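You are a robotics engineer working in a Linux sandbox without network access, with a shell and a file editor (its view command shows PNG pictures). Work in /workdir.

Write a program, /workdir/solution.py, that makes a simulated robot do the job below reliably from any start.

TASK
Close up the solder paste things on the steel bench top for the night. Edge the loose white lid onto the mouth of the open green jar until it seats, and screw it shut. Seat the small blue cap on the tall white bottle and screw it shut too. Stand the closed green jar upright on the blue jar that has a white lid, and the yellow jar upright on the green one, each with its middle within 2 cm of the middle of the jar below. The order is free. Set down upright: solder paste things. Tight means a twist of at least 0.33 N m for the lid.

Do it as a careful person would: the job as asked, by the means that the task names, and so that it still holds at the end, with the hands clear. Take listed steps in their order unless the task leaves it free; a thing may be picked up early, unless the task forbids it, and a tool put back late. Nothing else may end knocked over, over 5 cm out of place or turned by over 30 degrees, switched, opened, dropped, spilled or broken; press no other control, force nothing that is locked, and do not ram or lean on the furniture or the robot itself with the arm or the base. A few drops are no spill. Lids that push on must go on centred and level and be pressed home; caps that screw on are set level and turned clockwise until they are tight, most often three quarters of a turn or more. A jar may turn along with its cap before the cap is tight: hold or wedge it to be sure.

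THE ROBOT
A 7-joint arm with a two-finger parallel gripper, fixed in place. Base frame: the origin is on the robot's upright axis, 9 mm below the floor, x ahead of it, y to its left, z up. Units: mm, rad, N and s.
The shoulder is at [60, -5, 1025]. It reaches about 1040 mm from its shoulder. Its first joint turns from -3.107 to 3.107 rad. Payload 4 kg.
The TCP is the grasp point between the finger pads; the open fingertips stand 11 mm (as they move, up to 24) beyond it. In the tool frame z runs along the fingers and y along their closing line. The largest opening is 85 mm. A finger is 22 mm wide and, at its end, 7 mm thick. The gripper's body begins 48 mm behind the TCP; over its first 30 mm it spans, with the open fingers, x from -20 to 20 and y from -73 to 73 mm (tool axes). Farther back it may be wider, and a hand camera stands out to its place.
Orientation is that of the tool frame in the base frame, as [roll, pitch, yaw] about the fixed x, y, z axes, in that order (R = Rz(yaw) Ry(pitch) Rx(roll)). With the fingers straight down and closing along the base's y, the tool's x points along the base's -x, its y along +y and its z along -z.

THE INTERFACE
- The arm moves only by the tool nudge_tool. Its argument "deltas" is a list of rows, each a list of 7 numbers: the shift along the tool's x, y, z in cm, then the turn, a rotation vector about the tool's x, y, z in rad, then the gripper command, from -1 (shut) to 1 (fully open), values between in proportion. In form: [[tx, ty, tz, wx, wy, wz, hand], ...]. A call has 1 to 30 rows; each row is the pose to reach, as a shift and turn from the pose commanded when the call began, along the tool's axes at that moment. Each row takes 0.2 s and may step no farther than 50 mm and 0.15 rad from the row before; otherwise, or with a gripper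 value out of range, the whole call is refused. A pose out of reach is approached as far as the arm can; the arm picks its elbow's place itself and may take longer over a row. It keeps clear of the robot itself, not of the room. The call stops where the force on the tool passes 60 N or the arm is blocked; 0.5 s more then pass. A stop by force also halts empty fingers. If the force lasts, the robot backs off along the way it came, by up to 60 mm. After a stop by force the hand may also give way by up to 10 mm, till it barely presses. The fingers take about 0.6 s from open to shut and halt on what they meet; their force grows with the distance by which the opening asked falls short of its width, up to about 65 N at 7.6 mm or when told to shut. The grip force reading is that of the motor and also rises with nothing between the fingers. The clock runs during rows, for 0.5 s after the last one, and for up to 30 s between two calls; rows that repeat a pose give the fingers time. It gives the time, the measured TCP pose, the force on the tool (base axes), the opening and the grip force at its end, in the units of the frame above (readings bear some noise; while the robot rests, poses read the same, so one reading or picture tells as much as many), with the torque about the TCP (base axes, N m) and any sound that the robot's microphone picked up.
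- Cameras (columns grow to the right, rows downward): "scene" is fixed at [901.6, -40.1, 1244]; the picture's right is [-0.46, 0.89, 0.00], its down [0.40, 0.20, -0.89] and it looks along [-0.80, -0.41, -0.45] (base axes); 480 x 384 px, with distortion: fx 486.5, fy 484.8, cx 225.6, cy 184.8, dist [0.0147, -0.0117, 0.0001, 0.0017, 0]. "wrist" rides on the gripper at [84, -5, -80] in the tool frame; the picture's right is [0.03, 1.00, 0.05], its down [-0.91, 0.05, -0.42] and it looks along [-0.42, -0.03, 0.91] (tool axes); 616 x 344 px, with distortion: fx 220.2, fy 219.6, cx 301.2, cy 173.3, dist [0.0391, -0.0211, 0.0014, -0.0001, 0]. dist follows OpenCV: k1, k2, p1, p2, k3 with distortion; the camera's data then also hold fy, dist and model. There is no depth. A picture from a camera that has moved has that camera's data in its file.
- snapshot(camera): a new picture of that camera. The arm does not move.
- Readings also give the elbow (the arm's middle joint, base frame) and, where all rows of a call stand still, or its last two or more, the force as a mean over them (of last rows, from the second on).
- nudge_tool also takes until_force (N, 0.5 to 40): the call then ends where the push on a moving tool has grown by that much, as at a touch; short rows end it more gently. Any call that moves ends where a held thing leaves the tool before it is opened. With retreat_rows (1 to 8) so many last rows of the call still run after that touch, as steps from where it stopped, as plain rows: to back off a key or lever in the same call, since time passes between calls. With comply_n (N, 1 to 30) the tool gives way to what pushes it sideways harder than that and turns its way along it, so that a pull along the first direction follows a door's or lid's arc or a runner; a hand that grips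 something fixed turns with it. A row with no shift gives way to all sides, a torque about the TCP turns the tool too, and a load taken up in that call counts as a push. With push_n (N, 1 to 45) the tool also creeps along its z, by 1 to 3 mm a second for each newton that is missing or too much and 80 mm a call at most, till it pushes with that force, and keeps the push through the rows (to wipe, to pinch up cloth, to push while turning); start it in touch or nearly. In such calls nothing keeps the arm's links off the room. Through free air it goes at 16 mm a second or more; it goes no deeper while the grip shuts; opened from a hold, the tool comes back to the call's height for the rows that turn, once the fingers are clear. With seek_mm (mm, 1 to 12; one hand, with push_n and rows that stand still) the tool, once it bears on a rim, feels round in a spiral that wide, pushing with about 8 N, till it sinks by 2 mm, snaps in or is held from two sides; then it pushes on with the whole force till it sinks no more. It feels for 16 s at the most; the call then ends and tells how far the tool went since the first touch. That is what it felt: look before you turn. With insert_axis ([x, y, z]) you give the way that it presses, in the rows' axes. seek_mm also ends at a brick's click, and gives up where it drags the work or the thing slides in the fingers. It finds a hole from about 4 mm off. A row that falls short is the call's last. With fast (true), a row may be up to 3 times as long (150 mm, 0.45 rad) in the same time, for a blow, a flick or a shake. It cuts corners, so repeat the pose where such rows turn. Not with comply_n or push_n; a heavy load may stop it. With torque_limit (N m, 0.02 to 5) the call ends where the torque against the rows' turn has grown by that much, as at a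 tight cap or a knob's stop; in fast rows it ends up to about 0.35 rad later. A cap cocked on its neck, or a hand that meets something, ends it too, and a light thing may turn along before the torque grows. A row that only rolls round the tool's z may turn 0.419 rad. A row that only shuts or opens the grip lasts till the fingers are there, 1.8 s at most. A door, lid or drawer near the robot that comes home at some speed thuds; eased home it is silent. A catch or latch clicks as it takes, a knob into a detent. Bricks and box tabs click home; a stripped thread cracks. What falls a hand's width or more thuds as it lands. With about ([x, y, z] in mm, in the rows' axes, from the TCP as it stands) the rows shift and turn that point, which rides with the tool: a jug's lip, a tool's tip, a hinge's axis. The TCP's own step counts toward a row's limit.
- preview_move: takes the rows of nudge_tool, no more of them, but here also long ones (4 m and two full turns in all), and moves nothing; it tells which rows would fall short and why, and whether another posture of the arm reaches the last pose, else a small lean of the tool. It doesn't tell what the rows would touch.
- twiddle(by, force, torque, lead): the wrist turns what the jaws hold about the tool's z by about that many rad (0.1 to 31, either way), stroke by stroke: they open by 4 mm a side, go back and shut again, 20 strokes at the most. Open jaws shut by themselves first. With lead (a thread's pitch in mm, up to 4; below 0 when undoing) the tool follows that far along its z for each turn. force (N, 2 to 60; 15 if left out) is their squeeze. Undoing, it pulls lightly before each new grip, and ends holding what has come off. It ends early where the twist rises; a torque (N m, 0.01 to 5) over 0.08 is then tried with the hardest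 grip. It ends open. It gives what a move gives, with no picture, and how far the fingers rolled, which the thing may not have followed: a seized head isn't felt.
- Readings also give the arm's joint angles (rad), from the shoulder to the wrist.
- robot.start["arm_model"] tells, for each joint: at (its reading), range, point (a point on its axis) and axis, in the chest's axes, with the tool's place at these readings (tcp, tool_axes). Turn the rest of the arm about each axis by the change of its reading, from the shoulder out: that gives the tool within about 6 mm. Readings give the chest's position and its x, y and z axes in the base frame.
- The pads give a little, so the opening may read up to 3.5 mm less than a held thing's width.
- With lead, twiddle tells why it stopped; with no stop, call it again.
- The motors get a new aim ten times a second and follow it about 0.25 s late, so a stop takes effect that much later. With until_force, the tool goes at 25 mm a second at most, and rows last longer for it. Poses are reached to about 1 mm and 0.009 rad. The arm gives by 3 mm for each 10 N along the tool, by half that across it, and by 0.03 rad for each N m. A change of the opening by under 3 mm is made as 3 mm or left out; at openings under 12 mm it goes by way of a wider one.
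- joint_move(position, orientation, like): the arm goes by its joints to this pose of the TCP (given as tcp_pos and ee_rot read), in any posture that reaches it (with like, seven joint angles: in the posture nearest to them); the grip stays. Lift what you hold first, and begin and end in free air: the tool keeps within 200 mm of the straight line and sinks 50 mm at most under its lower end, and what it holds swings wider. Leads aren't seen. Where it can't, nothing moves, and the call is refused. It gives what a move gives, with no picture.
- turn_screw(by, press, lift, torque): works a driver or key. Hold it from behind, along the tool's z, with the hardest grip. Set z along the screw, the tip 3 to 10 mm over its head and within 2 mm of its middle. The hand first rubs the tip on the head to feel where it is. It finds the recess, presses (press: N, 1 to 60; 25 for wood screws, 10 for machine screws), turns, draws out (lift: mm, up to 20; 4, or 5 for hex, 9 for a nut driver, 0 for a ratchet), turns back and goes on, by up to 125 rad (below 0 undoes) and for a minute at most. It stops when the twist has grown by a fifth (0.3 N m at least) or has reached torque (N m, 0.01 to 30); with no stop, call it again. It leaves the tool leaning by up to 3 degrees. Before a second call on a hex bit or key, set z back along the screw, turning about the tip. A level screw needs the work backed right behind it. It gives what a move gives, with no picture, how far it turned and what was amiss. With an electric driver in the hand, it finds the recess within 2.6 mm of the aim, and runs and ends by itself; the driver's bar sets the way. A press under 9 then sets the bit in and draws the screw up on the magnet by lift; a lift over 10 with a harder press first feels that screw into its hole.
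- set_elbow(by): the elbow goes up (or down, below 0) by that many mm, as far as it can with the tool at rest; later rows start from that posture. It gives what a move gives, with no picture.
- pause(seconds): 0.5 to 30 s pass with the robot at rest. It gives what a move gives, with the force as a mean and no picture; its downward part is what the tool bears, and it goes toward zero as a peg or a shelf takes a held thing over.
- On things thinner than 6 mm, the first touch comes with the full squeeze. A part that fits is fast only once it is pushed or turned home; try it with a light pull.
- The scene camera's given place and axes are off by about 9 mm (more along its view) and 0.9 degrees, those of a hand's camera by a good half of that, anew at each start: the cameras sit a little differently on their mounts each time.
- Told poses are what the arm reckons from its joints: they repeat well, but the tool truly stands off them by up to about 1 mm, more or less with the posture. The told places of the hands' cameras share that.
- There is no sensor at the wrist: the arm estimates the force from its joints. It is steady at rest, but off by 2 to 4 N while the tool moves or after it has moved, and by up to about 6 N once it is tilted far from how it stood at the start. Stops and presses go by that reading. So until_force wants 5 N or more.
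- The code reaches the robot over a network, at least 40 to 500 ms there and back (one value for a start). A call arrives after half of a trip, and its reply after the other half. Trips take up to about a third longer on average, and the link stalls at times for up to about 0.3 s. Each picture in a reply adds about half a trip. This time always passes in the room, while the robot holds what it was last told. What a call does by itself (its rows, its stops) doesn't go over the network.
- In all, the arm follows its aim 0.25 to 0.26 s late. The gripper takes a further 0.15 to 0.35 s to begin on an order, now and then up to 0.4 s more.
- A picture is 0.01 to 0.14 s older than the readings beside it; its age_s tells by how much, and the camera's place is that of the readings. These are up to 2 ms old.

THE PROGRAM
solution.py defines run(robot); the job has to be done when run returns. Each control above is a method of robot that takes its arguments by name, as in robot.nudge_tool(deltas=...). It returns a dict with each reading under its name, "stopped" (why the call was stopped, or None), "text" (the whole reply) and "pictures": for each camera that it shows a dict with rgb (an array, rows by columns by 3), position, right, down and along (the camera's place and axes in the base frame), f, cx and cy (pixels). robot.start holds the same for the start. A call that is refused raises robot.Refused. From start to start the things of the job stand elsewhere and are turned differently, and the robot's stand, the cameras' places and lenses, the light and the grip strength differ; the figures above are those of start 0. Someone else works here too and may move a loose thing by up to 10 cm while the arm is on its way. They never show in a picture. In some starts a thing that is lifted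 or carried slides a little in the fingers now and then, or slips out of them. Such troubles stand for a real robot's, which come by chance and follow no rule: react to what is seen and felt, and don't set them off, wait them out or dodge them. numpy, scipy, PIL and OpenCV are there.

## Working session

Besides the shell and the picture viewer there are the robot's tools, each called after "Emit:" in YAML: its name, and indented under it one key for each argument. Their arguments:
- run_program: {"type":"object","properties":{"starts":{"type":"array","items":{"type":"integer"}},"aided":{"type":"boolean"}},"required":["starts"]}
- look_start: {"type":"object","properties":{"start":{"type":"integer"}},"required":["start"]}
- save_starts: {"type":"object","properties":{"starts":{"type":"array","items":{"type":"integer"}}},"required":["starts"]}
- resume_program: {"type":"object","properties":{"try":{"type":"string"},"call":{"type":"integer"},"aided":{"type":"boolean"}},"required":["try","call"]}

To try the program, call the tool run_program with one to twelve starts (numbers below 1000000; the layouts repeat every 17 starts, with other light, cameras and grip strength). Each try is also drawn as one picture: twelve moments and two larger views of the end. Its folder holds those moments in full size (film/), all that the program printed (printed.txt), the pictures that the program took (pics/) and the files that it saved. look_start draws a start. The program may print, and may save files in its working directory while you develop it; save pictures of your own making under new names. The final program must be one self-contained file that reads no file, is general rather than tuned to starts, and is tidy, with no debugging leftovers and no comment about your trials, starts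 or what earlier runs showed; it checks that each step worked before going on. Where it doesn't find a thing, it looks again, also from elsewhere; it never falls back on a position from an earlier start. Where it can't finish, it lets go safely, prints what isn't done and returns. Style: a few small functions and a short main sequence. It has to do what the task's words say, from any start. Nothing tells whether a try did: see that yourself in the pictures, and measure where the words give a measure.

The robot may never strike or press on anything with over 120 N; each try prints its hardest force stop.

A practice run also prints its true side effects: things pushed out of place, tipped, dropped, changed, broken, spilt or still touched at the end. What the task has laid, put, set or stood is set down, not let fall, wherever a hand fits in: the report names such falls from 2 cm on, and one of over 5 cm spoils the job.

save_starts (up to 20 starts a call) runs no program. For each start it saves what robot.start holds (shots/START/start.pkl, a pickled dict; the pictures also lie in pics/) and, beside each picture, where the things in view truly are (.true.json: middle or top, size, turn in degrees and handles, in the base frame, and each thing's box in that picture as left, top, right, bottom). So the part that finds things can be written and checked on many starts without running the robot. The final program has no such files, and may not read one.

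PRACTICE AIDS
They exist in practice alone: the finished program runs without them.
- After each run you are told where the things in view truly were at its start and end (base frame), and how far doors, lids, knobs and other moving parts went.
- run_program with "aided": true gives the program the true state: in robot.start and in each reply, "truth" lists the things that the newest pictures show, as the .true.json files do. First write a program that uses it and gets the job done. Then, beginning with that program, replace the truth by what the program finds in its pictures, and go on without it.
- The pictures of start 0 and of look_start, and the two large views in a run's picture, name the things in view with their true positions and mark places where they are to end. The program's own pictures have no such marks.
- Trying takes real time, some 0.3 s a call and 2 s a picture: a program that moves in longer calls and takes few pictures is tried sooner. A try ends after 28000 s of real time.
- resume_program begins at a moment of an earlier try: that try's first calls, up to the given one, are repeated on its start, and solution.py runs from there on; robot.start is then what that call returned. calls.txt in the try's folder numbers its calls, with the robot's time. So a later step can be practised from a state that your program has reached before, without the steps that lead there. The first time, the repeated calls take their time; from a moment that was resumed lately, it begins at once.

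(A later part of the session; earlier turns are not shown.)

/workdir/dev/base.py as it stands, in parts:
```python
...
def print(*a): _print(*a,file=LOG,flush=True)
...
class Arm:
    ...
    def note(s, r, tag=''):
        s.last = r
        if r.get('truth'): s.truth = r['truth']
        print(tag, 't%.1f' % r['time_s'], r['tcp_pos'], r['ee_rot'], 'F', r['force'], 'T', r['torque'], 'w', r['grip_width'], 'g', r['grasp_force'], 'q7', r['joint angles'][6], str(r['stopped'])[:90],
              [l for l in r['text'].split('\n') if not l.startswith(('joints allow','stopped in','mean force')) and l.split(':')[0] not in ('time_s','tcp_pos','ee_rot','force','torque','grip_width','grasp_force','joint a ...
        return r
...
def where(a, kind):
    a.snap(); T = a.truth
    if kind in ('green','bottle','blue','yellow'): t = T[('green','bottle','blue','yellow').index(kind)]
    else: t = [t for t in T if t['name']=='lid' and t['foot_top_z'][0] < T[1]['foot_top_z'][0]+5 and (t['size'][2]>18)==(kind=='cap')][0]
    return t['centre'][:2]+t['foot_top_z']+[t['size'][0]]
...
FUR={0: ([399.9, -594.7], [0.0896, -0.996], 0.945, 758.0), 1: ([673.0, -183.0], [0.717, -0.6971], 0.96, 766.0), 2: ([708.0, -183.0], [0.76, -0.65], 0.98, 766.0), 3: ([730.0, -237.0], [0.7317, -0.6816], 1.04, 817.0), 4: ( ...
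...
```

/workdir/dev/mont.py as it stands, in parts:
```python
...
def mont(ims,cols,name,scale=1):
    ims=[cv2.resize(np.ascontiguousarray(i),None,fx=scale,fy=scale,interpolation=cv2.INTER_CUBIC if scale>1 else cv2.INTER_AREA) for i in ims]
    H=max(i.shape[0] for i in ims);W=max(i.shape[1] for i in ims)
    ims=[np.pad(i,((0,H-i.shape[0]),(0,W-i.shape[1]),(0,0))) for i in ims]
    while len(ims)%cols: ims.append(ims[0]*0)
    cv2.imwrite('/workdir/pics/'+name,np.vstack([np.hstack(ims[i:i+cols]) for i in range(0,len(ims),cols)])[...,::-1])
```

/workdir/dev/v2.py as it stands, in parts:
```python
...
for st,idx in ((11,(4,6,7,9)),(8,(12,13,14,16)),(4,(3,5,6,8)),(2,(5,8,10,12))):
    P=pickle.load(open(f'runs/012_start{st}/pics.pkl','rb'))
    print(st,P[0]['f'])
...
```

View /workdir/pics/surveys.png

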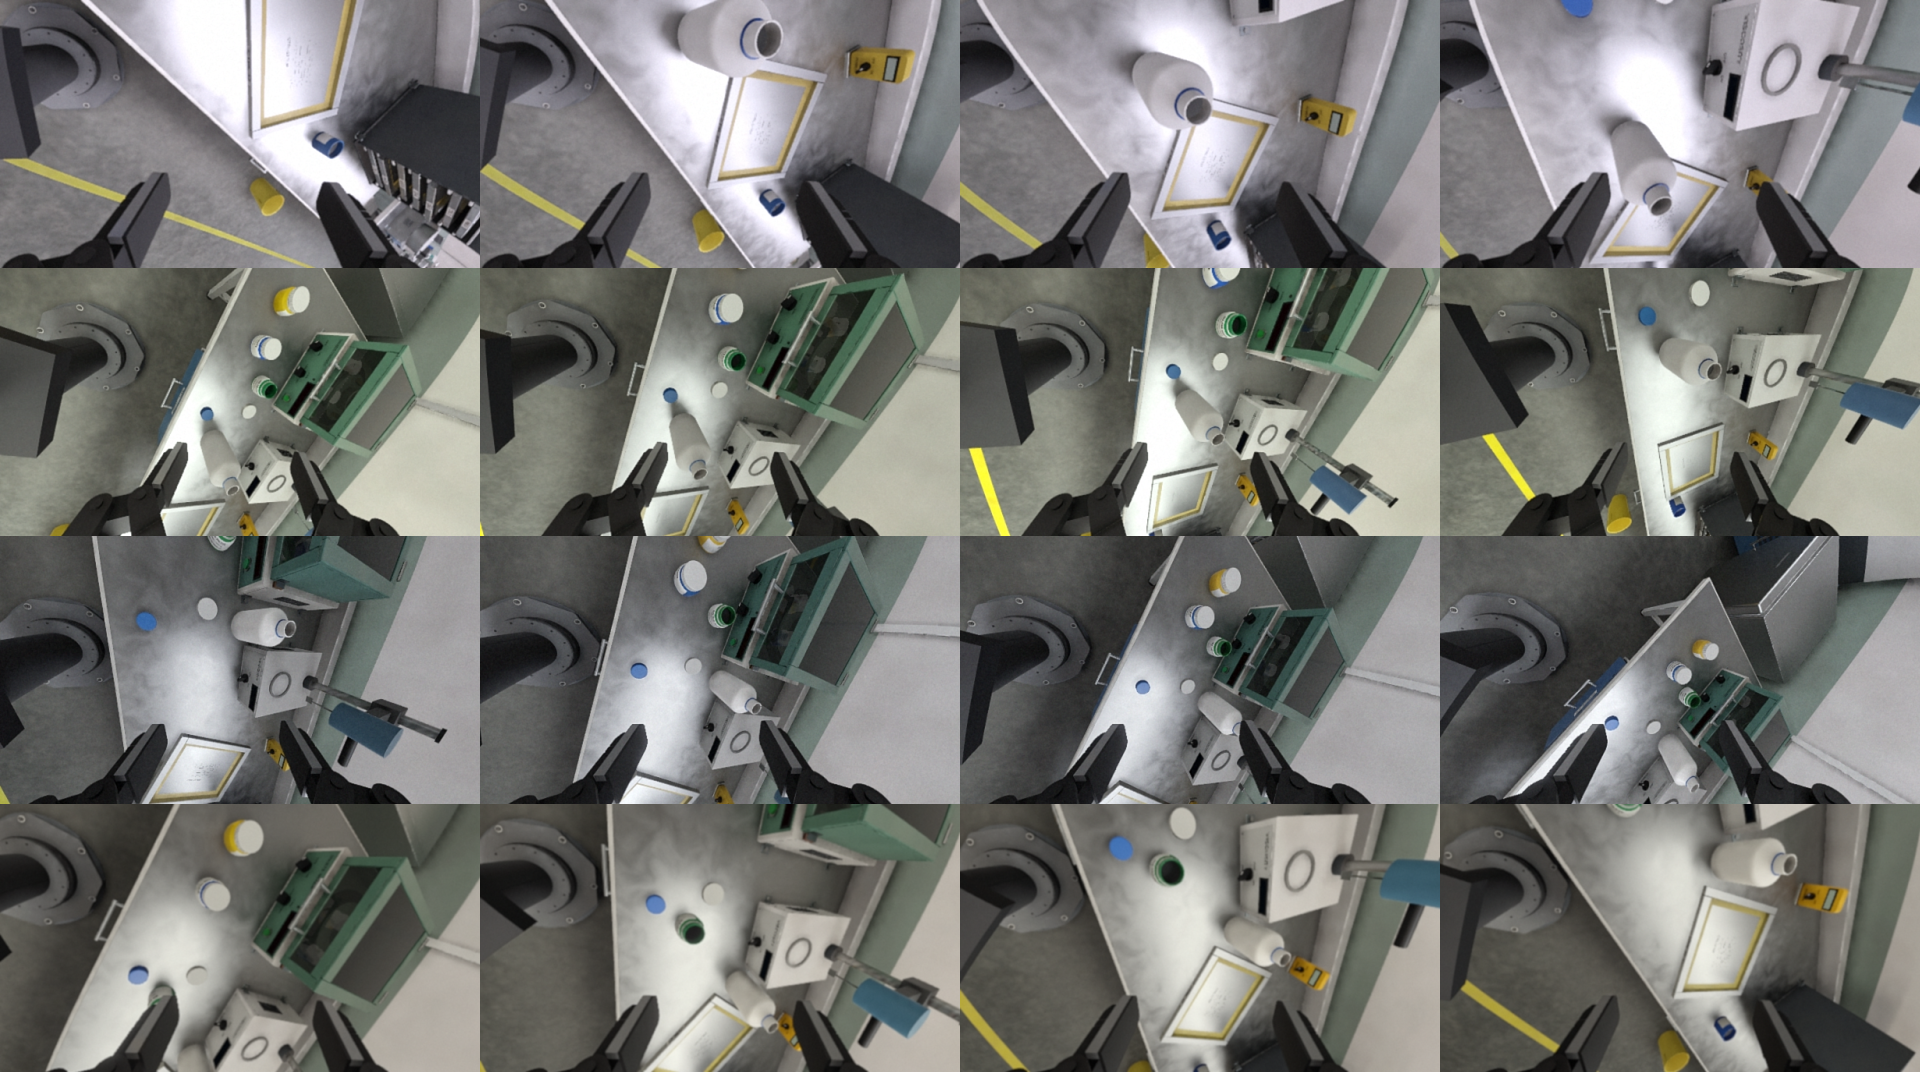

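```bash
cd /workdir && cat > dev/p1.py <<'E'
import cv2, numpy as np
from scipy.spatial import cKDTree

class View:
    def __init__(self, picture, tcp, axes):
        lens = np.array([[picture['f'], 0, picture['cx']], [0, picture['fy'], picture['cy']], [0, 0, 1]])
        rgb = np.float32(picture['rgb'])
        maps = cv2.initUndistortRectifyMap(lens, np.array(picture['dist']), None, lens, rgb.shape[1::-1], cv2.CV_32F)
        rgb = cv2.remap(rgb, *maps, cv2.INTER_CUBIC, borderMode=cv2.BORDER_REPLICATE)
        tone = np.log(rgb.clip(0) + 25)
        self.tone = tone - np.median(tone - tone.mean(2, keepdims=True), (0, 1))
        self.eye = np.array(picture['position'], float)
        self.matrix = lens @ [picture['right'], picture['down'], picture['along']]
        self.size = np.array([rgb.shape[1], min(rgb.shape[0], self.pixel(tcp + axes @ [11, 0, 13])[1])])
    def pixel(self, points):
        q = (points - self.eye) @ self.matrix.T
        return q[..., :2] / np.maximum(q[..., 2:], 1)
    def sees(self, points):
        q = self.pixel(points)
        return ((q > 2) & (q < self.size - 2)).all(-1)
    def sample(self, image, points):
        return cv2.remap(image, np.float32(self.pixel(points)), None, cv2.INTER_LINEAR, borderMode=cv2.BORDER_REPLICATE)

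def feat(v):
    soft = cv2.GaussianBlur(v.tone, (0, 0), 1.2)
    g = soft.mean(2)
    gy, gx = np.gradient(g)
    return np.dstack([g, 2*(soft[..., 0] - soft[..., 1]), 4*gx, 4*gy])

def edge_points(views, dbg=None):
    F = [feat(v) for v in views]
    depths = 1/np.linspace(1/140, 1/900, 200)
    out = []
    for i, v in enumerate(views):
        edges = cv2.Canny(np.uint8((F[i][..., 0] - 3)*90), 20, 40)
        r, c = np.nonzero(edges[:int(v.size[1]) - 3])
        rays = np.c_[c, r, np.ones(len(r))] @ np.linalg.inv(v.matrix).T
        pts = np.float32(v.eye + rays[:, None]*depths[:, None])
        cost = []
        for j in (i-2, i-1, i+1, i+2):
            if 0 <= j < len(views):
                d = np.linalg.norm(views[j].sample(F[j], pts) - F[i][r, c][:, None], axis=2)
                cost.append(np.where(views[j].sees(pts), d, 9))
        if len(cost) < 3: continue
        cost = np.sort(cost, 0)[:3].mean(0)/(.1 + np.linalg.norm(F[i][r, c, 2:], axis=1))[:, None]
        k = cost.argmin(1); best = cost.min(1)
        rival = np.where(abs(np.arange(len(depths)) - k[:, None]) > 4, cost, 99).min(1)
        good = (best < .4) & (rival > 1.6*best)
        out.append(np.c_[pts[good, k[good]], np.full(good.sum(), i)])
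    return np.vstack(out)
E
cat > dev/t_cloud.py <<'E'
import sys,pickle,time; sys.path.insert(0,'dev')
from p1 import *; from mont import mont
exec([l for l in open('dev/base.py') if l.startswith('FUR=')][0])
def draw(P,k,L):
    o,v,s,z0=FUR[k]; o=np.array(o); v=np.array(v); u=np.array([v[1],-v[0]])
    im=np.zeros((400,560,3),np.uint8)
    px=lambda p:(int((np.dot(p[:2]-o,u)/s+320)*.6),int((330-np.dot(p[:2]-o,v)/s)*.6))
    for b in ((-250,50,3,320),(-160,-40,-25,0),(220,415,54,290),(287,400,105,165)):
        cv2.rectangle(im,px(o+s*(b[0]*u+b[2]*v)),px(o+s*(b[1]*u+b[3]*v)),(90,90,90))
    for t in L.values(): cv2.circle(im,px(np.array(t)),int(t[4]/2/s*.6),(120,120,120))
    P=P[P[:,2]>z0-10]; P=P[np.argsort(P[:,2])]
    col=cv2.applyColorMap(np.uint8(np.clip((P[:,2]-z0)/s/300*255+10,0,255))[None],cv2.COLORMAP_TURBO)[0,:,::-1]
    for p,c in zip(P,col): cv2.circle(im,px(p),1,c.tolist(),-1)
    return im
if __name__=='__main__':
    I=[]
    for st in (11,8,4,2,3,6):
        P=pickle.load(open(f'runs/012_start{st}/pics.pkl','rb')); t=time.time()
        V=[View(p,p['tcp'],p['R']) for p in P]; C=edge_points(V); print(st,len(C),time.time()-t)
        I.append(draw(C,P[0]['k'],P[-1]['L']))
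        keep=np.zeros(len(C),int)
        for i in np.unique(C[:,3]): keep+=cKDTree(C[C[:,3]==i,:3]).query(C[:,:3],distance_upper_bound=5)[0]<5
        I.append(draw(C[keep>=3],P[0]['k'],P[-1]['L']))
    mont(I,4,'cloud.png',.88)
E
python3 dev/t_cloud.py
```

```text
11 26025 11.621026754379272
8 28078 11.392462730407715
4 34081 13.124937057495117
2 39522 12.23215627670288
3 32524 11.03523588180542
6 26383 9.946853160858154
```

View /workdir/pics/cloud.png

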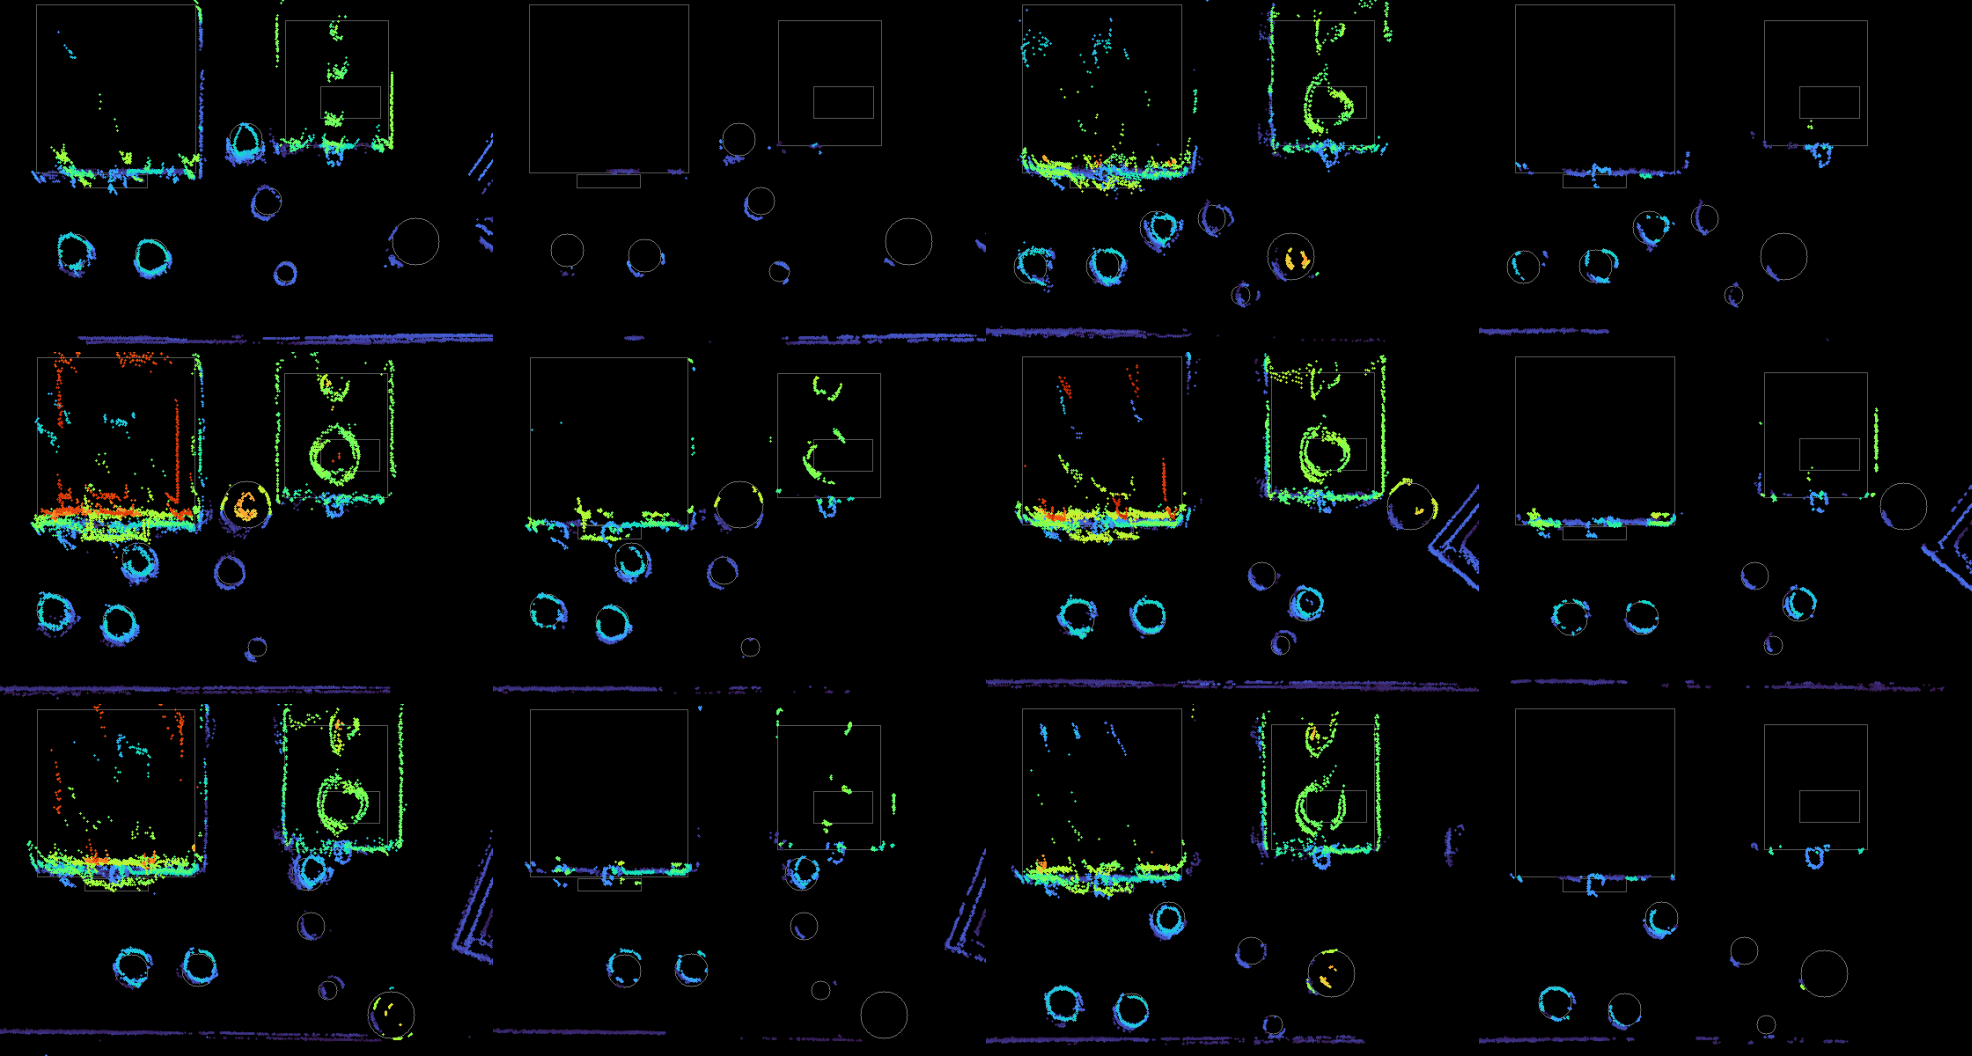

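```bash
cd /workdir && cat > dev/p1.py <<'E'
import cv2, numpy as np
from scipy.spatial import cKDTree

class View:
    def __init__(self, picture, tcp, axes):
        lens = np.array([[picture['f'], 0, picture['cx']], [0, picture['fy'], picture['cy']], [0, 0, 1]])
        rgb = np.float32(picture['rgb'])
        maps = cv2.initUndistortRectifyMap(lens, np.array(picture['dist']), None, lens, rgb.shape[1::-1], cv2.CV_32F)
        rgb = cv2.remap(rgb, *maps, cv2.INTER_CUBIC, borderMode=cv2.BORDER_REPLICATE)
        tone = np.log(rgb.clip(0) + 25)
        self.tone = tone - np.median(tone - tone.mean(2, keepdims=True), (0, 1))
        self.eye = np.float32(picture['position'])
        self.matrix = np.float32(lens @ [picture['right'], picture['down'], picture['along']])
        self.clear = np.ones(rgb.shape[:2], np.uint8)
        for side in (-1, 1):
            finger = np.array([[13, 38, 14], [13, 53, 14], [-13, 38, 14], [22, 78, -40], [22, 35, -48], [-22, 10, -48]]) * [1, side, 1]
            cv2.fillConvexPoly(self.clear, cv2.convexHull(np.int32(self.pixel(tcp + finger @ axes.T))), 0)
    def pixel(self, points):
        q = (points - self.eye) @ self.matrix.T
        return np.float32(q[..., :2] / np.maximum(q[..., 2:], .01))
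    def sees(self, points):
        return cv2.remap(self.clear, self.pixel(points), None, cv2.INTER_NEAREST) > 0
    def sample(self, image, points):
        return cv2.remap(image, self.pixel(points), None, cv2.INTER_LINEAR, borderMode=cv2.BORDER_REPLICATE)

def feat(v):
    soft = cv2.GaussianBlur(v.tone, (0, 0), 1.2)
    g = soft.mean(2)
    gy, gx = np.gradient(g)
    return np.dstack([g, 2*(soft[..., 0] - soft[..., 1]), 4*gx, 4*gy]) * v.clear[..., None]

def edge_points(views, thr=.4, ratio=1.6):
    F = [feat(v) for v in views]
    depths = 1/np.linspace(1/140, 1/900, 200, dtype=np.float32)
    out = []
    for i in range(1, len(views) - 1):
        v = views[i]
        edges = cv2.Canny(np.uint8(F[i][..., 0]*44), 10, 20)
        r, c = np.nonzero(edges * cv2.erode(v.clear, None, iterations=2))
        rays = np.float32(np.c_[c, r, np.ones(len(r))]) @ np.linalg.inv(v.matrix).T
        pts = v.eye + rays[:, None]*depths[:, None]
        cost = sum(np.linalg.norm(cv2.remap(F[j], views[j].pixel(pts), None, cv2.INTER_LINEAR) - F[i][r, c][:, None], axis=2) for j in (i-1, i+1))
        cost /= 2*(.1 + np.linalg.norm(F[i][r, c, 2:], axis=1))[:, None]
        k = cost.argmin(1); best = cost.min(1)
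        rival = np.where(abs(np.arange(len(depths)) - k[:, None]) > 4, cost, 99).min(1)
        good = (best < thr) & (rival > ratio*best)
        out.append(np.c_[pts[good, k[good]], np.full(good.sum(), i)])
    return np.vstack(out)
E
python3 - <<'E'
import re
s=open('/workdir/dev/t_cloud.py').read()
s=s.replace("""        keep=np.zeros(len(C),int)
        for i in np.unique(C[:,3]): keep+=cKDTree(C[C[:,3]==i,:3]).query(C[:,:3],distance_upper_bound=5)[0]<5
        I.append(draw(C[keep>=3]""","""        keep=cKDTree(C[:,:3]).query(C[:,:3],8)[0][:,-1]<7
        I.append(draw(C[keep]""")
open('/workdir/dev/t_cloud.py','w').write(s)
E
python3 dev/t_cloud.py
```

```text
11 44318 3.996079683303833
8 45080 4.113126277923584
4 48170 3.964641809463501
2 57563 3.6858956813812256
3 44915 3.2892775535583496
6 43491 3.6519970893859863
```

View /workdir/pics/cloud.png

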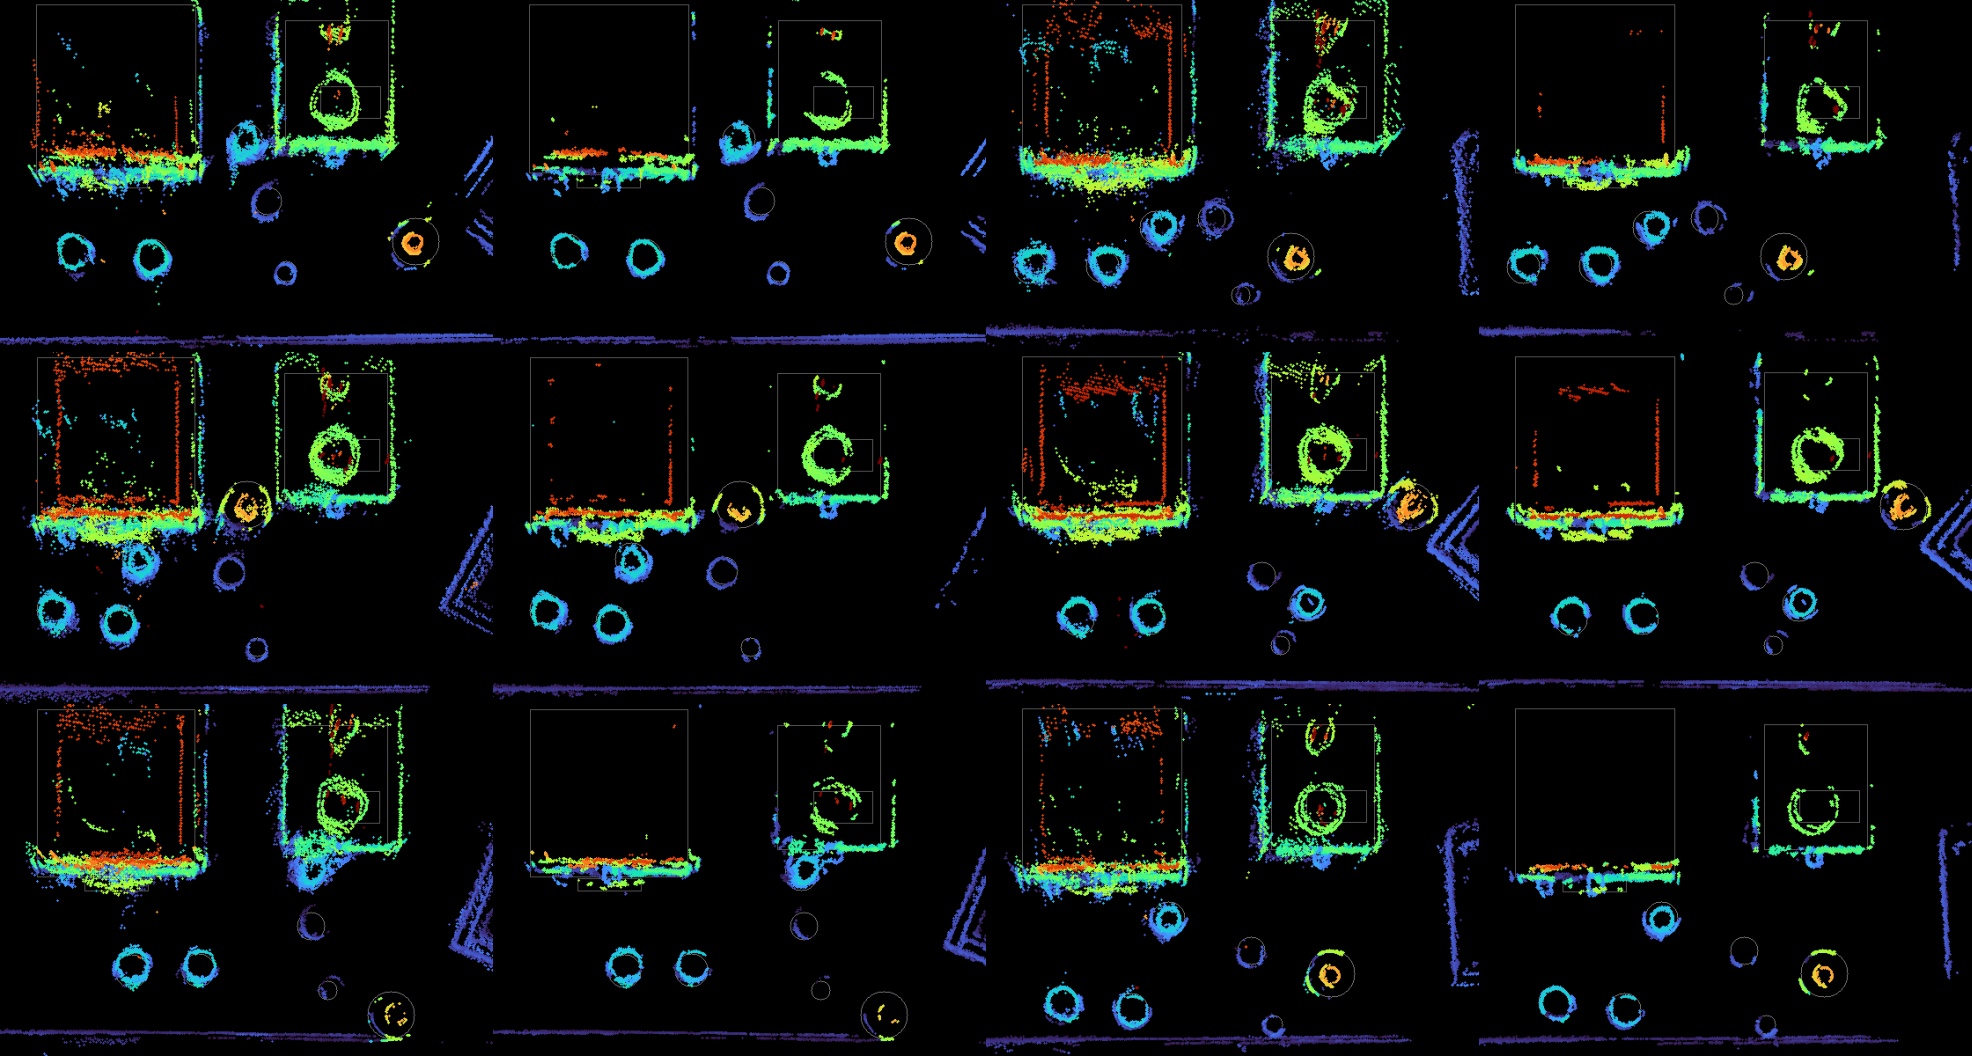

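```bash
cd /workdir && python3 - <<'E'
s=open('/workdir/dev/p1.py').read()
s=s.replace("cv2.Canny(np.uint8(F[i][..., 0]*44), 10, 20)","cv2.Canny(*np.int16(100*F[i][..., 2:]).transpose(2, 0, 1).copy(), 6, 10, L2gradient=True)")
s=s.replace("thr=.4, ratio=1.6","thr=.5, ratio=1.5")
open('/workdir/dev/p1.py','w').write(s)
s=open('/workdir/dev/t_cloud.py').read()
s=s.replace("query(C[:,:3],8)[0][:,-1]<7","query(C[:,:3],7)[0][:,-1]<10")
open('/workdir/dev/t_cloud.py','w').write(s)
E
python3 dev/t_cloud.py
```

```text
11 56250 4.870849370956421
8 58991 5.48962664604187
4 65283 6.5773138999938965
2 71617 4.822189807891846
3 57206 4.530565023422241
6 57015 5.404728174209595
```

View /workdir/pics/cloud.png

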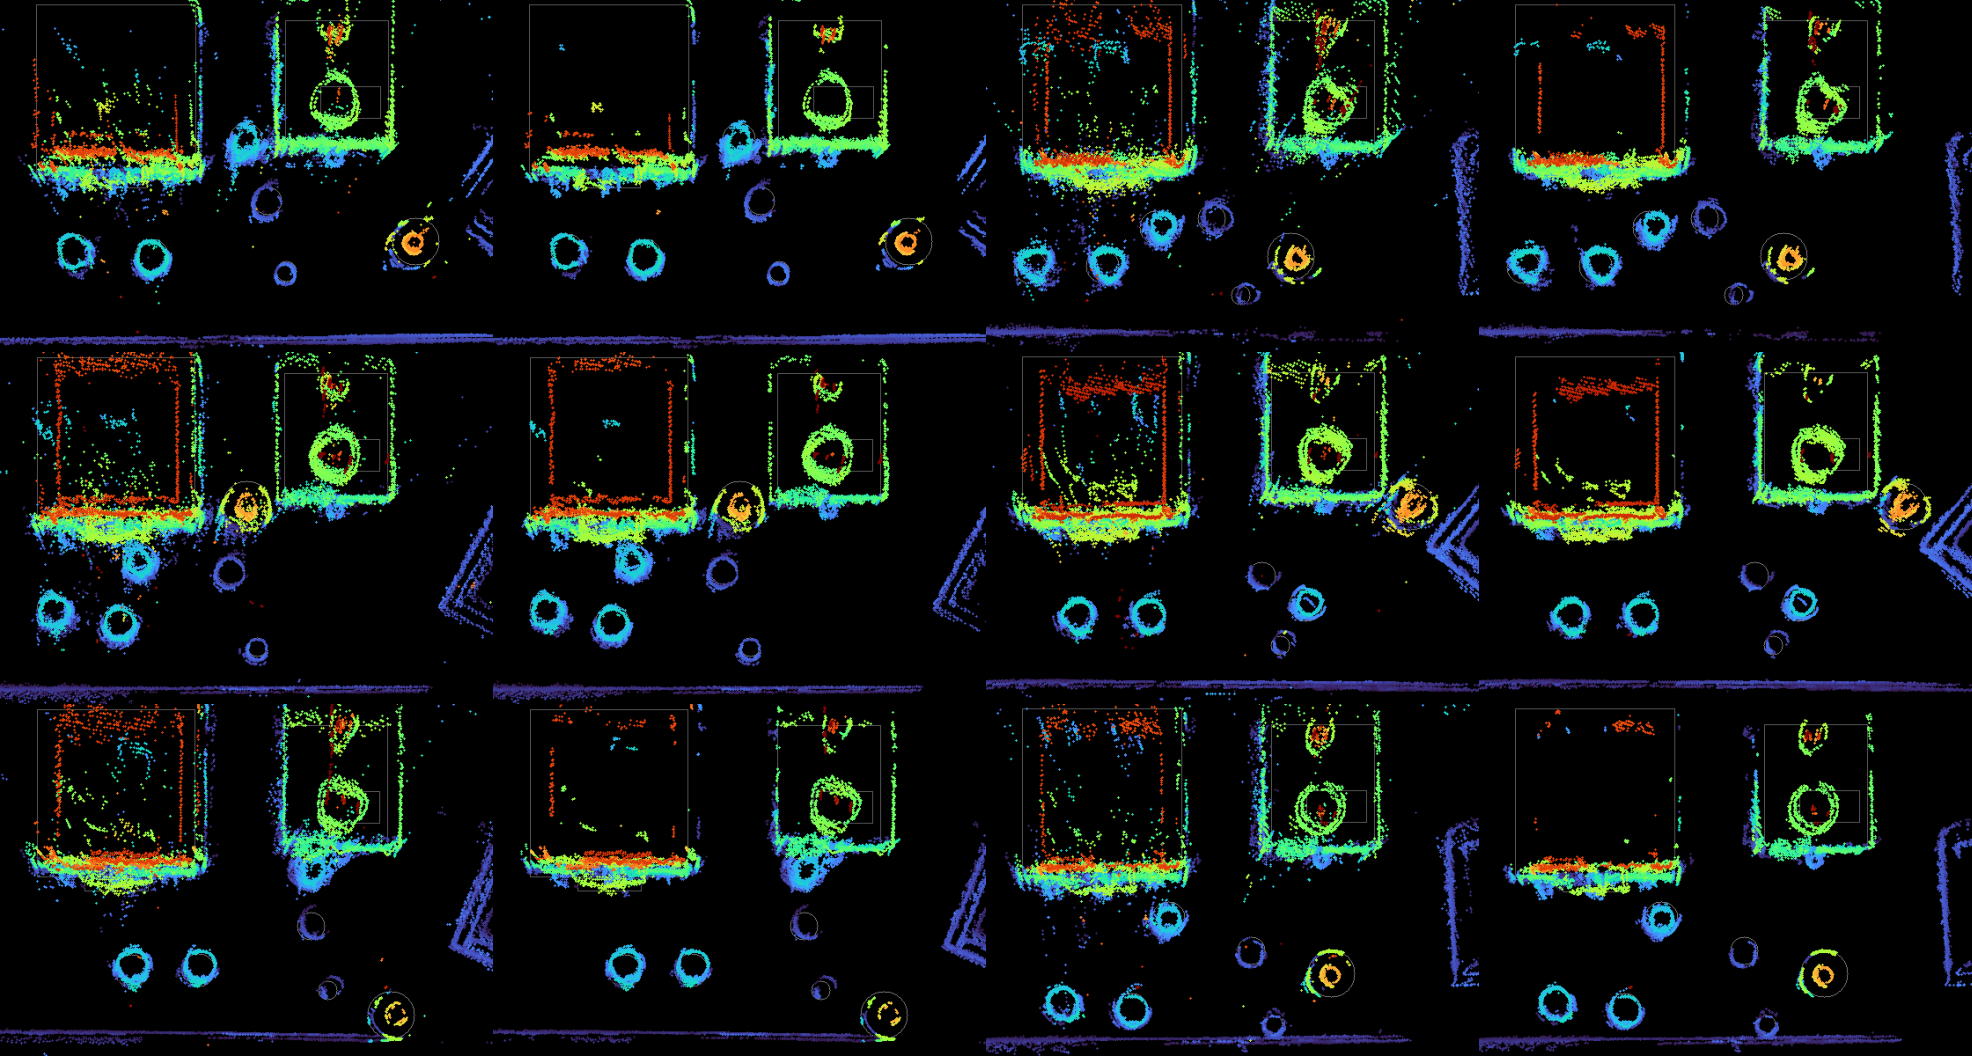

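```bash
cd /workdir && cat > dev/p2.py <<'E'
from p1 import *
# top height, top radius, body radius, probes (radius, depth, colour)
KINDS = {
 'yellow': (75, 27.6, 33, [(18, 0, 'white'), (33, 22, 'yellow')]),
 'blue': (75, 27.6, 33, [(18, 0, 'white'), (33, 22, 'blue')]),
 'green': (71.5, 23.5, 33, [(22, 0, 'green')]),
 'lid': (14.8, 27.6, 28, [(18, 0, 'white')]),
 'cap': (21.8, 19.8, 20, [(12, 0, 'blue')]),
 'bottle': (200, 15, 46, [(36, 45, 'white'), (18, 24, 'blue')]),
}
def rings(view, middle, span, step, radii):
    n = int(span/step)
    plane = view.matrix @ np.c_[[step, 0, 0], [0, step, 0], middle - view.eye - [n*step, n*step, 0]]
    flat = lambda im, **k: cv2.warpPerspective(im, plane, (2*n+1, 2*n+1), flags=cv2.WARP_INVERSE_MAP | cv2.INTER_LINEAR, **k)
    tone = flat(view.tone, borderMode=cv2.BORDER_REPLICATE)
    seen = flat(view.clear)
    gx, gy = (cv2.Sobel(tone, -1, *d, scale=1/8/step) for d in ((1, 0), (0, 1)))
    xx, yy, xy = (cv2.transform(a, np.ones((1, 3))) for a in (gx*gx, gy*gy, gx*gy))
    w = seen/(xx + yy + EPS**2)
    m = int(max(radii)/step) + 3
    y, x = np.mgrid[-m:m+1, -m:m+1]*step
    out = []
    for r in radii:
        k = np.exp(-((np.hypot(x, y) - r)/step)**2 + 2j*np.arctan2(y, x)); k /= abs(k).sum()
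        out.append(cv2.filter2D((xx - yy)*w, -1, k.real) + cv2.filter2D(2*xy*w, -1, k.imag))
    return np.array(out), seen
EPS=.015
def hue(tone, name):
    r, g, b = np.moveaxis(tone, -1, 0)
    return {'white': tone.min(-1) - 2*np.ptp(tone, axis=-1), 'blue': np.minimum(b - r, 3*(b - g)), 'green': np.minimum(g - r, 2*(g - b)), 'yellow': np.minimum(r, g) - b}[name]
CIRC = np.c_[np.cos(np.arange(48)*np.pi/24), np.sin(np.arange(48)*np.pi/24), np.zeros(48)]
def peaks(kind, views, z0, n=4, step=2.5):
    s = z0/792; h, r = KINDS[kind][:2]
    middle = np.array([400, -330, z0 + h*s]); span=550
    R = [rings(v, middle, span, step, [r*s]) for v in views]
    S = np.sort([cv2.dilate(a[0], None) for a, _ in R], 0)[-4:].mean(0)
    S = cv2.blur(S, (3, 3))
    out = []
    for _ in range(n):
        _, sc, _, at = cv2.minMaxLoc(S); cv2.circle(S, at, 8, 0, -1)
        p = middle + [at[0]*step - span, at[1]*step - span, 0]
        f = []
        for pr, d, c in KINDS[kind][3]:
            pts = np.array([p + s*(pr*CIRC - [0, 0, d + e]) for e in ((-6,-4,-2, 0,2,4, 6) if d else (0,))])
            vals = [np.percentile(hue(v.sample(v.tone, pts), c).max(0), 25 if c=='white' or not d else 80) - (np.median(v.tone[::8,::8]) if c=='white' else 0) for v in views if v.sees(pts).all()]
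            f.append(np.median(vals) if vals else -9)
        out.append((sc, p, f))
    return out
E
cat > dev/t_det.py <<'E'
import sys,pickle,time; sys.path.insert(0,'dev')
from p2 import *
np.set_printoptions(suppress=True,precision=2,linewidth=200)
O={k:[] for k in KINDS}
for st in range(12):
    P=pickle.load(open(f'runs/012_start{st}/pics.pkl','rb')); t=time.time()
    V=[View(p,p['tcp'],p['R']) for p in P]; L=P[-1]['L']; z0=L['green'][2]
    for k in KINDS:
        O[k].append(f'{st:2d} f{P[0]["f"]:.0f} '+' | '.join('%.2f d%3.0f %s'%(sc,np.linalg.norm(p[:2]-L[k][:2]),np.array(f)) for sc,p,f in peaks(k,V,z0,3)))
print(time.time()-t)
for k in O: print(k); print('\n'.join(O[k]))
E
python3 dev/t_det.py
```

```text
2.142409086227417
yellow
 0 f220 0.92 d115 [ 0.73 -0.  ] | 0.90 d  2 [0.85 0.93] | 0.70 d254 [-2.62  0.  ]
 1 f218 0.86 d  5 [0.63 0.8 ] | 0.72 d135 [ 0.56 -0.01] | 0.68 d247 [-2.01 -0.01]
 2 f231 0.91 d132 [ 0.6 -0. ] | 0.89 d  7 [0.68 1.08] | 0.78 d423 [-1.44 -0.  ]
 3 f180 0.92 d  5 [0.61 0.95] | 0.90 d135 [ 0.55 -0.01] | 0.64 d388 [-2.45  0.02]
 4 f180 0.90 d  7 [0.64 0.61] | 0.89 d123 [0.62 0.  ] | 0.65 d171 [-2.22  0.  ]
 5 f155 0.92 d  4 [0.73 0.58] | 0.89 d124 [ 0.7 -0. ] | 0.72 d197 [-2.2  0. ]
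 6 f186 0.89 d  6 [0.72 1.25] | 0.87 d147 [0.66 0.  ] | 0.68 d271 [-2.97 -0.  ]
 7 f231 0.88 d  4 [0.55 0.78] | 0.80 d114 [0.51 0.  ] | 0.67 d272 [-2.55  0.  ]
 8 f189 0.91 d137 [ 0.61 -0.01] | 0.90 d 10 [0.65 1.03] | 0.70 d241 [-2.81 -0.  ]
 9 f191 0.89 d  9 [0.65 0.65] | 0.88 d124 [ 0.59 -0.01] | 0.72 d221 [-2.49 -0.01]
10 f155 0.92 d106 [ 0.62 -0.01] | 0.90 d  5 [0.65 0.46] | 0.70 d1229 [-2.44 -0.03]
11 f226 0.92 d157 [ 0.6  -0.01] | 0.88 d  4 [0.62 0.57] | 0.77 d399 [-2.38  0.02]
blue
 0 f220 0.92 d  3 [0.73 0.12] | 0.90 d111 [0.85 0.02] | 0.70 d178 [-2.62  0.01]
 1 f218 0.86 d135 [0.63 0.03] | 0.72 d  7 [0.56 0.12] | 0.68 d143 [-2.01  0.03]
 2 f231 0.91 d  7 [0.6  0.31] | 0.89 d131 [0.68 0.01] | 0.78 d292 [-1.44  0.03]
 3 f180 0.92 d129 [0.61 0.01] | 0.90 d  7 [0.55 0.27] | 0.64 d277 [-2.45 -0.02]
 4 f180 0.90 d113 [0.64 0.01] | 0.89 d  7 [0.62 0.36] | 0.65 d100 [-2.22  0.01]
 5 f155 0.92 d124 [0.73 0.01] | 0.89 d  6 [0.7  0.17] | 0.72 d110 [-2.2  -0.01]
 6 f186 0.89 d141 [0.72 0.02] | 0.87 d  4 [0.66 0.13] | 0.68 d187 [-2.97 -0.02]
 7 f231 0.88 d117 [0.55 0.02] | 0.80 d  3 [0.51 0.17] | 0.67 d182 [-2.55 -0.  ]
 8 f189 0.91 d 10 [0.61 0.54] | 0.90 d120 [0.65 0.02] | 0.70 d120 [-2.81  0.01]
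 9 f191 0.89 d137 [0.65 0.01] | 0.88 d  7 [0.59 0.43] | 0.72 d132 [-2.49 -0.03]
10 f155 0.92 d  2 [0.62 0.43] | 0.90 d111 [0.65 0.01] | 0.70 d1122 [-2.44  0.62]
11 f226 0.92 d  3 [0.6 0.5] | 0.88 d154 [0.62 0.02] | 0.77 d285 [-2.38 -0.  ]
green
 0 f220 0.86 d  2 [0.38] | 0.64 d261 [-0.04] | 0.61 d189 [-0.04]
 1 f218 0.88 d  8 [0.11] | 0.65 d249 [-0.04] | 0.55 d140 [-0.04]
 2 f231 0.94 d  7 [0.19] | 0.55 d 14 [-0.03] | 0.53 d428 [-0.01]
 3 f180 0.76 d  9 [0.25] | 0.67 d 12 [0.24] | 0.63 d392 [-0.01]
 4 f180 0.76 d  5 [0.37] | 0.63 d176 [-0.01] | 0.57 d 25 [0.25]
 5 f155 0.92 d  7 [0.21] | 0.62 d196 [-0.01] | 0.57 d 14 [0.19]
 6 f186 0.81 d 12 [0.3] | 0.59 d281 [-0.02] | 0.53 d323 [-0.06]
 7 f231 0.83 d  2 [0.31] | 0.54 d 22 [0.2] | 0.53 d286 [-0.04]
 8 f189 0.83 d 12 [0.33] | 0.60 d107 [-0.04] | 0.59 d246 [-0.12]
 9 f191 0.90 d  8 [0.39] | 0.60 d 24 [0.16] | 0.51 d394 [0.02]
10 f155 0.88 d  3 [0.36] | 0.57 d 24 [0.1] | 0.54 d255 [-0.02]
11 f226 0.88 d  2 [0.17] | 0.59 d 21 [0.2] | 0.54 d177 [-0.04]
lid
 0 f220 0.79 d  0 [0.61] | 0.69 d159 [-2.16] | 0.63 d344 [-3.25]
 1 f218 0.79 d 92 [-1.94] | 0.58 d350 [0.59] | 0.57 d104 [-1.34]
 2 f231 0.80 d107 [-1.36] | 0.71 d  7 [0.51] | 0.58 d 97 [-1.22]
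 3 f180 0.74 d 11 [0.47] | 0.67 d154 [-2.34] | 0.63 d169 [-2.37]
 4 f180 0.90 d  7 [0.54] | 0.60 d322 [-2.58] | 0.59 d176 [-1.85]
 5 f155 0.84 d  7 [0.64] | 0.73 d183 [-1.89] | 0.69 d171 [-1.79]
 6 f186 0.71 d  6 [0.51] | 0.66 d195 [-2.25] | 0.65 d406 [-4.23]
 7 f231 0.66 d126 [-2.31] | 0.65 d128 [-2.41] | 0.64 d  4 [0.39]
 8 f189 0.91 d 12 [0.49] | 0.69 d326 [-4.18] | 0.66 d 89 [-2.29]
 9 f191 0.74 d  6 [0.5] | 0.66 d147 [-2.14] | 0.61 d147 [-2.31]
10 f155 0.91 d  2 [0.51] | 0.70 d121 [-1.36] | 0.66 d107 [-1.78]
11 f226 0.88 d  5 [0.46] | 0.55 d196 [-2.25] | 0.54 d396 [-2.27]
cap
 0 f220 0.84 d  1 [0.48] | 0.62 d261 [-1.11] | 0.57 d269 [-1.16]
 1 f218 0.84 d 10 [0.61] | 0.78 d185 [-0.48] | 0.64 d418 [-0.03]
 2 f231 0.87 d  7 [0.62] | 0.70 d107 [-0.52] | 0.61 d422 [-0.23]
 3 f180 0.88 d  8 [0.66] | 0.68 d487 [-0.03] | 0.68 d285 [-1.23]
 4 f180 0.89 d  5 [0.73] | 0.58 d290 [-1.09] | 0.53 d284 [-0.99]
 5 f155 0.86 d  4 [0.44] | 0.69 d293 [-1.07] | 0.67 d297 [-1.05]
 6 f186 0.88 d  1 [0.79] | 0.65 d330 [-0.86] | 0.62 d325 [-0.73]
 7 f231 0.86 d  2 [0.59] | 0.60 d259 [-1.21] | 0.60 d254 [-1.08]
 8 f189 0.82 d 12 [0.54] | 0.62 d208 [-1.02] | 0.60 d364 [-4.37]
 9 f191 0.90 d  6 [0.53] | 0.56 d252 [-1.08] | 0.52 d258 [-1.26]
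10 f155 0.88 d  2 [0.6] | 0.63 d192 [-1.05] | 0.54 d203 [-1.15]
11 f226 0.85 d  8 [0.46] | 0.52 d409 [-0.17] | 0.50 d330 [-1.11]
bottle
 0 f220 0.75 d  6 [0.4  0.23] | 0.43 d617 [-0.13 -0.01] | 0.36 d 37 [0.26 0.16]
 1 f218 0.70 d 10 [0.51 0.29] | 0.37 d598 [-0.6  -0.01] | 0.36 d570 [-0.59 -0.03]
 2 f231 0.76 d 11 [0.46 0.18] | 0.42 d355 [-0.09  0.04] | 0.39 d 20 [0.35 0.13]
 3 f180 0.82 d  9 [0.55 0.23] | 0.41 d528 [-0.21  0.  ] | 0.40 d438 [-0.49  0.05]
 4 f180 0.78 d  3 [0.46 0.22] | 0.45 d233 [-0.91 -0.03] | 0.43 d 32 [0.43 0.21]
 5 f155 0.82 d  5 [0.53 0.12] | 0.45 d376 [0.2  0.01] | 0.39 d545 [-0.45 -0.  ]
 6 f186 0.74 d  4 [0.4  0.27] | 0.42 d381 [-0.18 -0.01] | 0.40 d579 [-0.42 -0.01]
 7 f231 0.78 d  3 [0.42 0.21] | 0.40 d242 [0.04 0.03] | 0.39 d210 [0.   0.04]
 8 f189 0.80 d 10 [0.31 0.22] | 0.48 d373 [-0.06  0.03] | 0.45 d500 [-0.13  0.01]
 9 f191 0.87 d  6 [0.35 0.49] | 0.39 d575 [-0.13 -0.  ] | 0.38 d431 [0.37 0.04]
10 f155 0.82 d  5 [0.44 0.21] | 0.43 d235 [0.17 0.05] | 0.39 d685 [-0.17  0.01]
11 f226 0.85 d  4 [0.22 0.26] | 0.40 d 25 [0.07 0.22] | 0.38 d492 [-0.    0.01]
```

```bash
cd /workdir && cat > dev/v4.py <<'E'
import sys,pickle,time; sys.path.insert(0,'dev')
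from p2 import *; from mont import mont
I=[]
for st,k in ((1,'lid'),(7,'lid'),(2,'lid'),(6,'lid'),(1,'blue'),(0,'blue'),(1,'green'),(1,'bottle')):
    P=pickle.load(open(f'runs/012_start{st}/pics.pkl','rb')); L=P[-1]['L']; row=[]
    for p in P:
        v=View(p,p['tcp'],p['R']); m=np.array([*L[k][:2],L[k][3]])
        if v.sees(m[None,None]).all():
            y,x=np.mgrid[-70:70,-70:70]; row.append(v.sample(p['rgb'],m+np.dstack([x,y,0*x])))
    I+=(row+[row[0]*0]*12)[:12]
mont(I,12,'a.png')
E
python3 dev/v4.py
```

```text
(no output)
```

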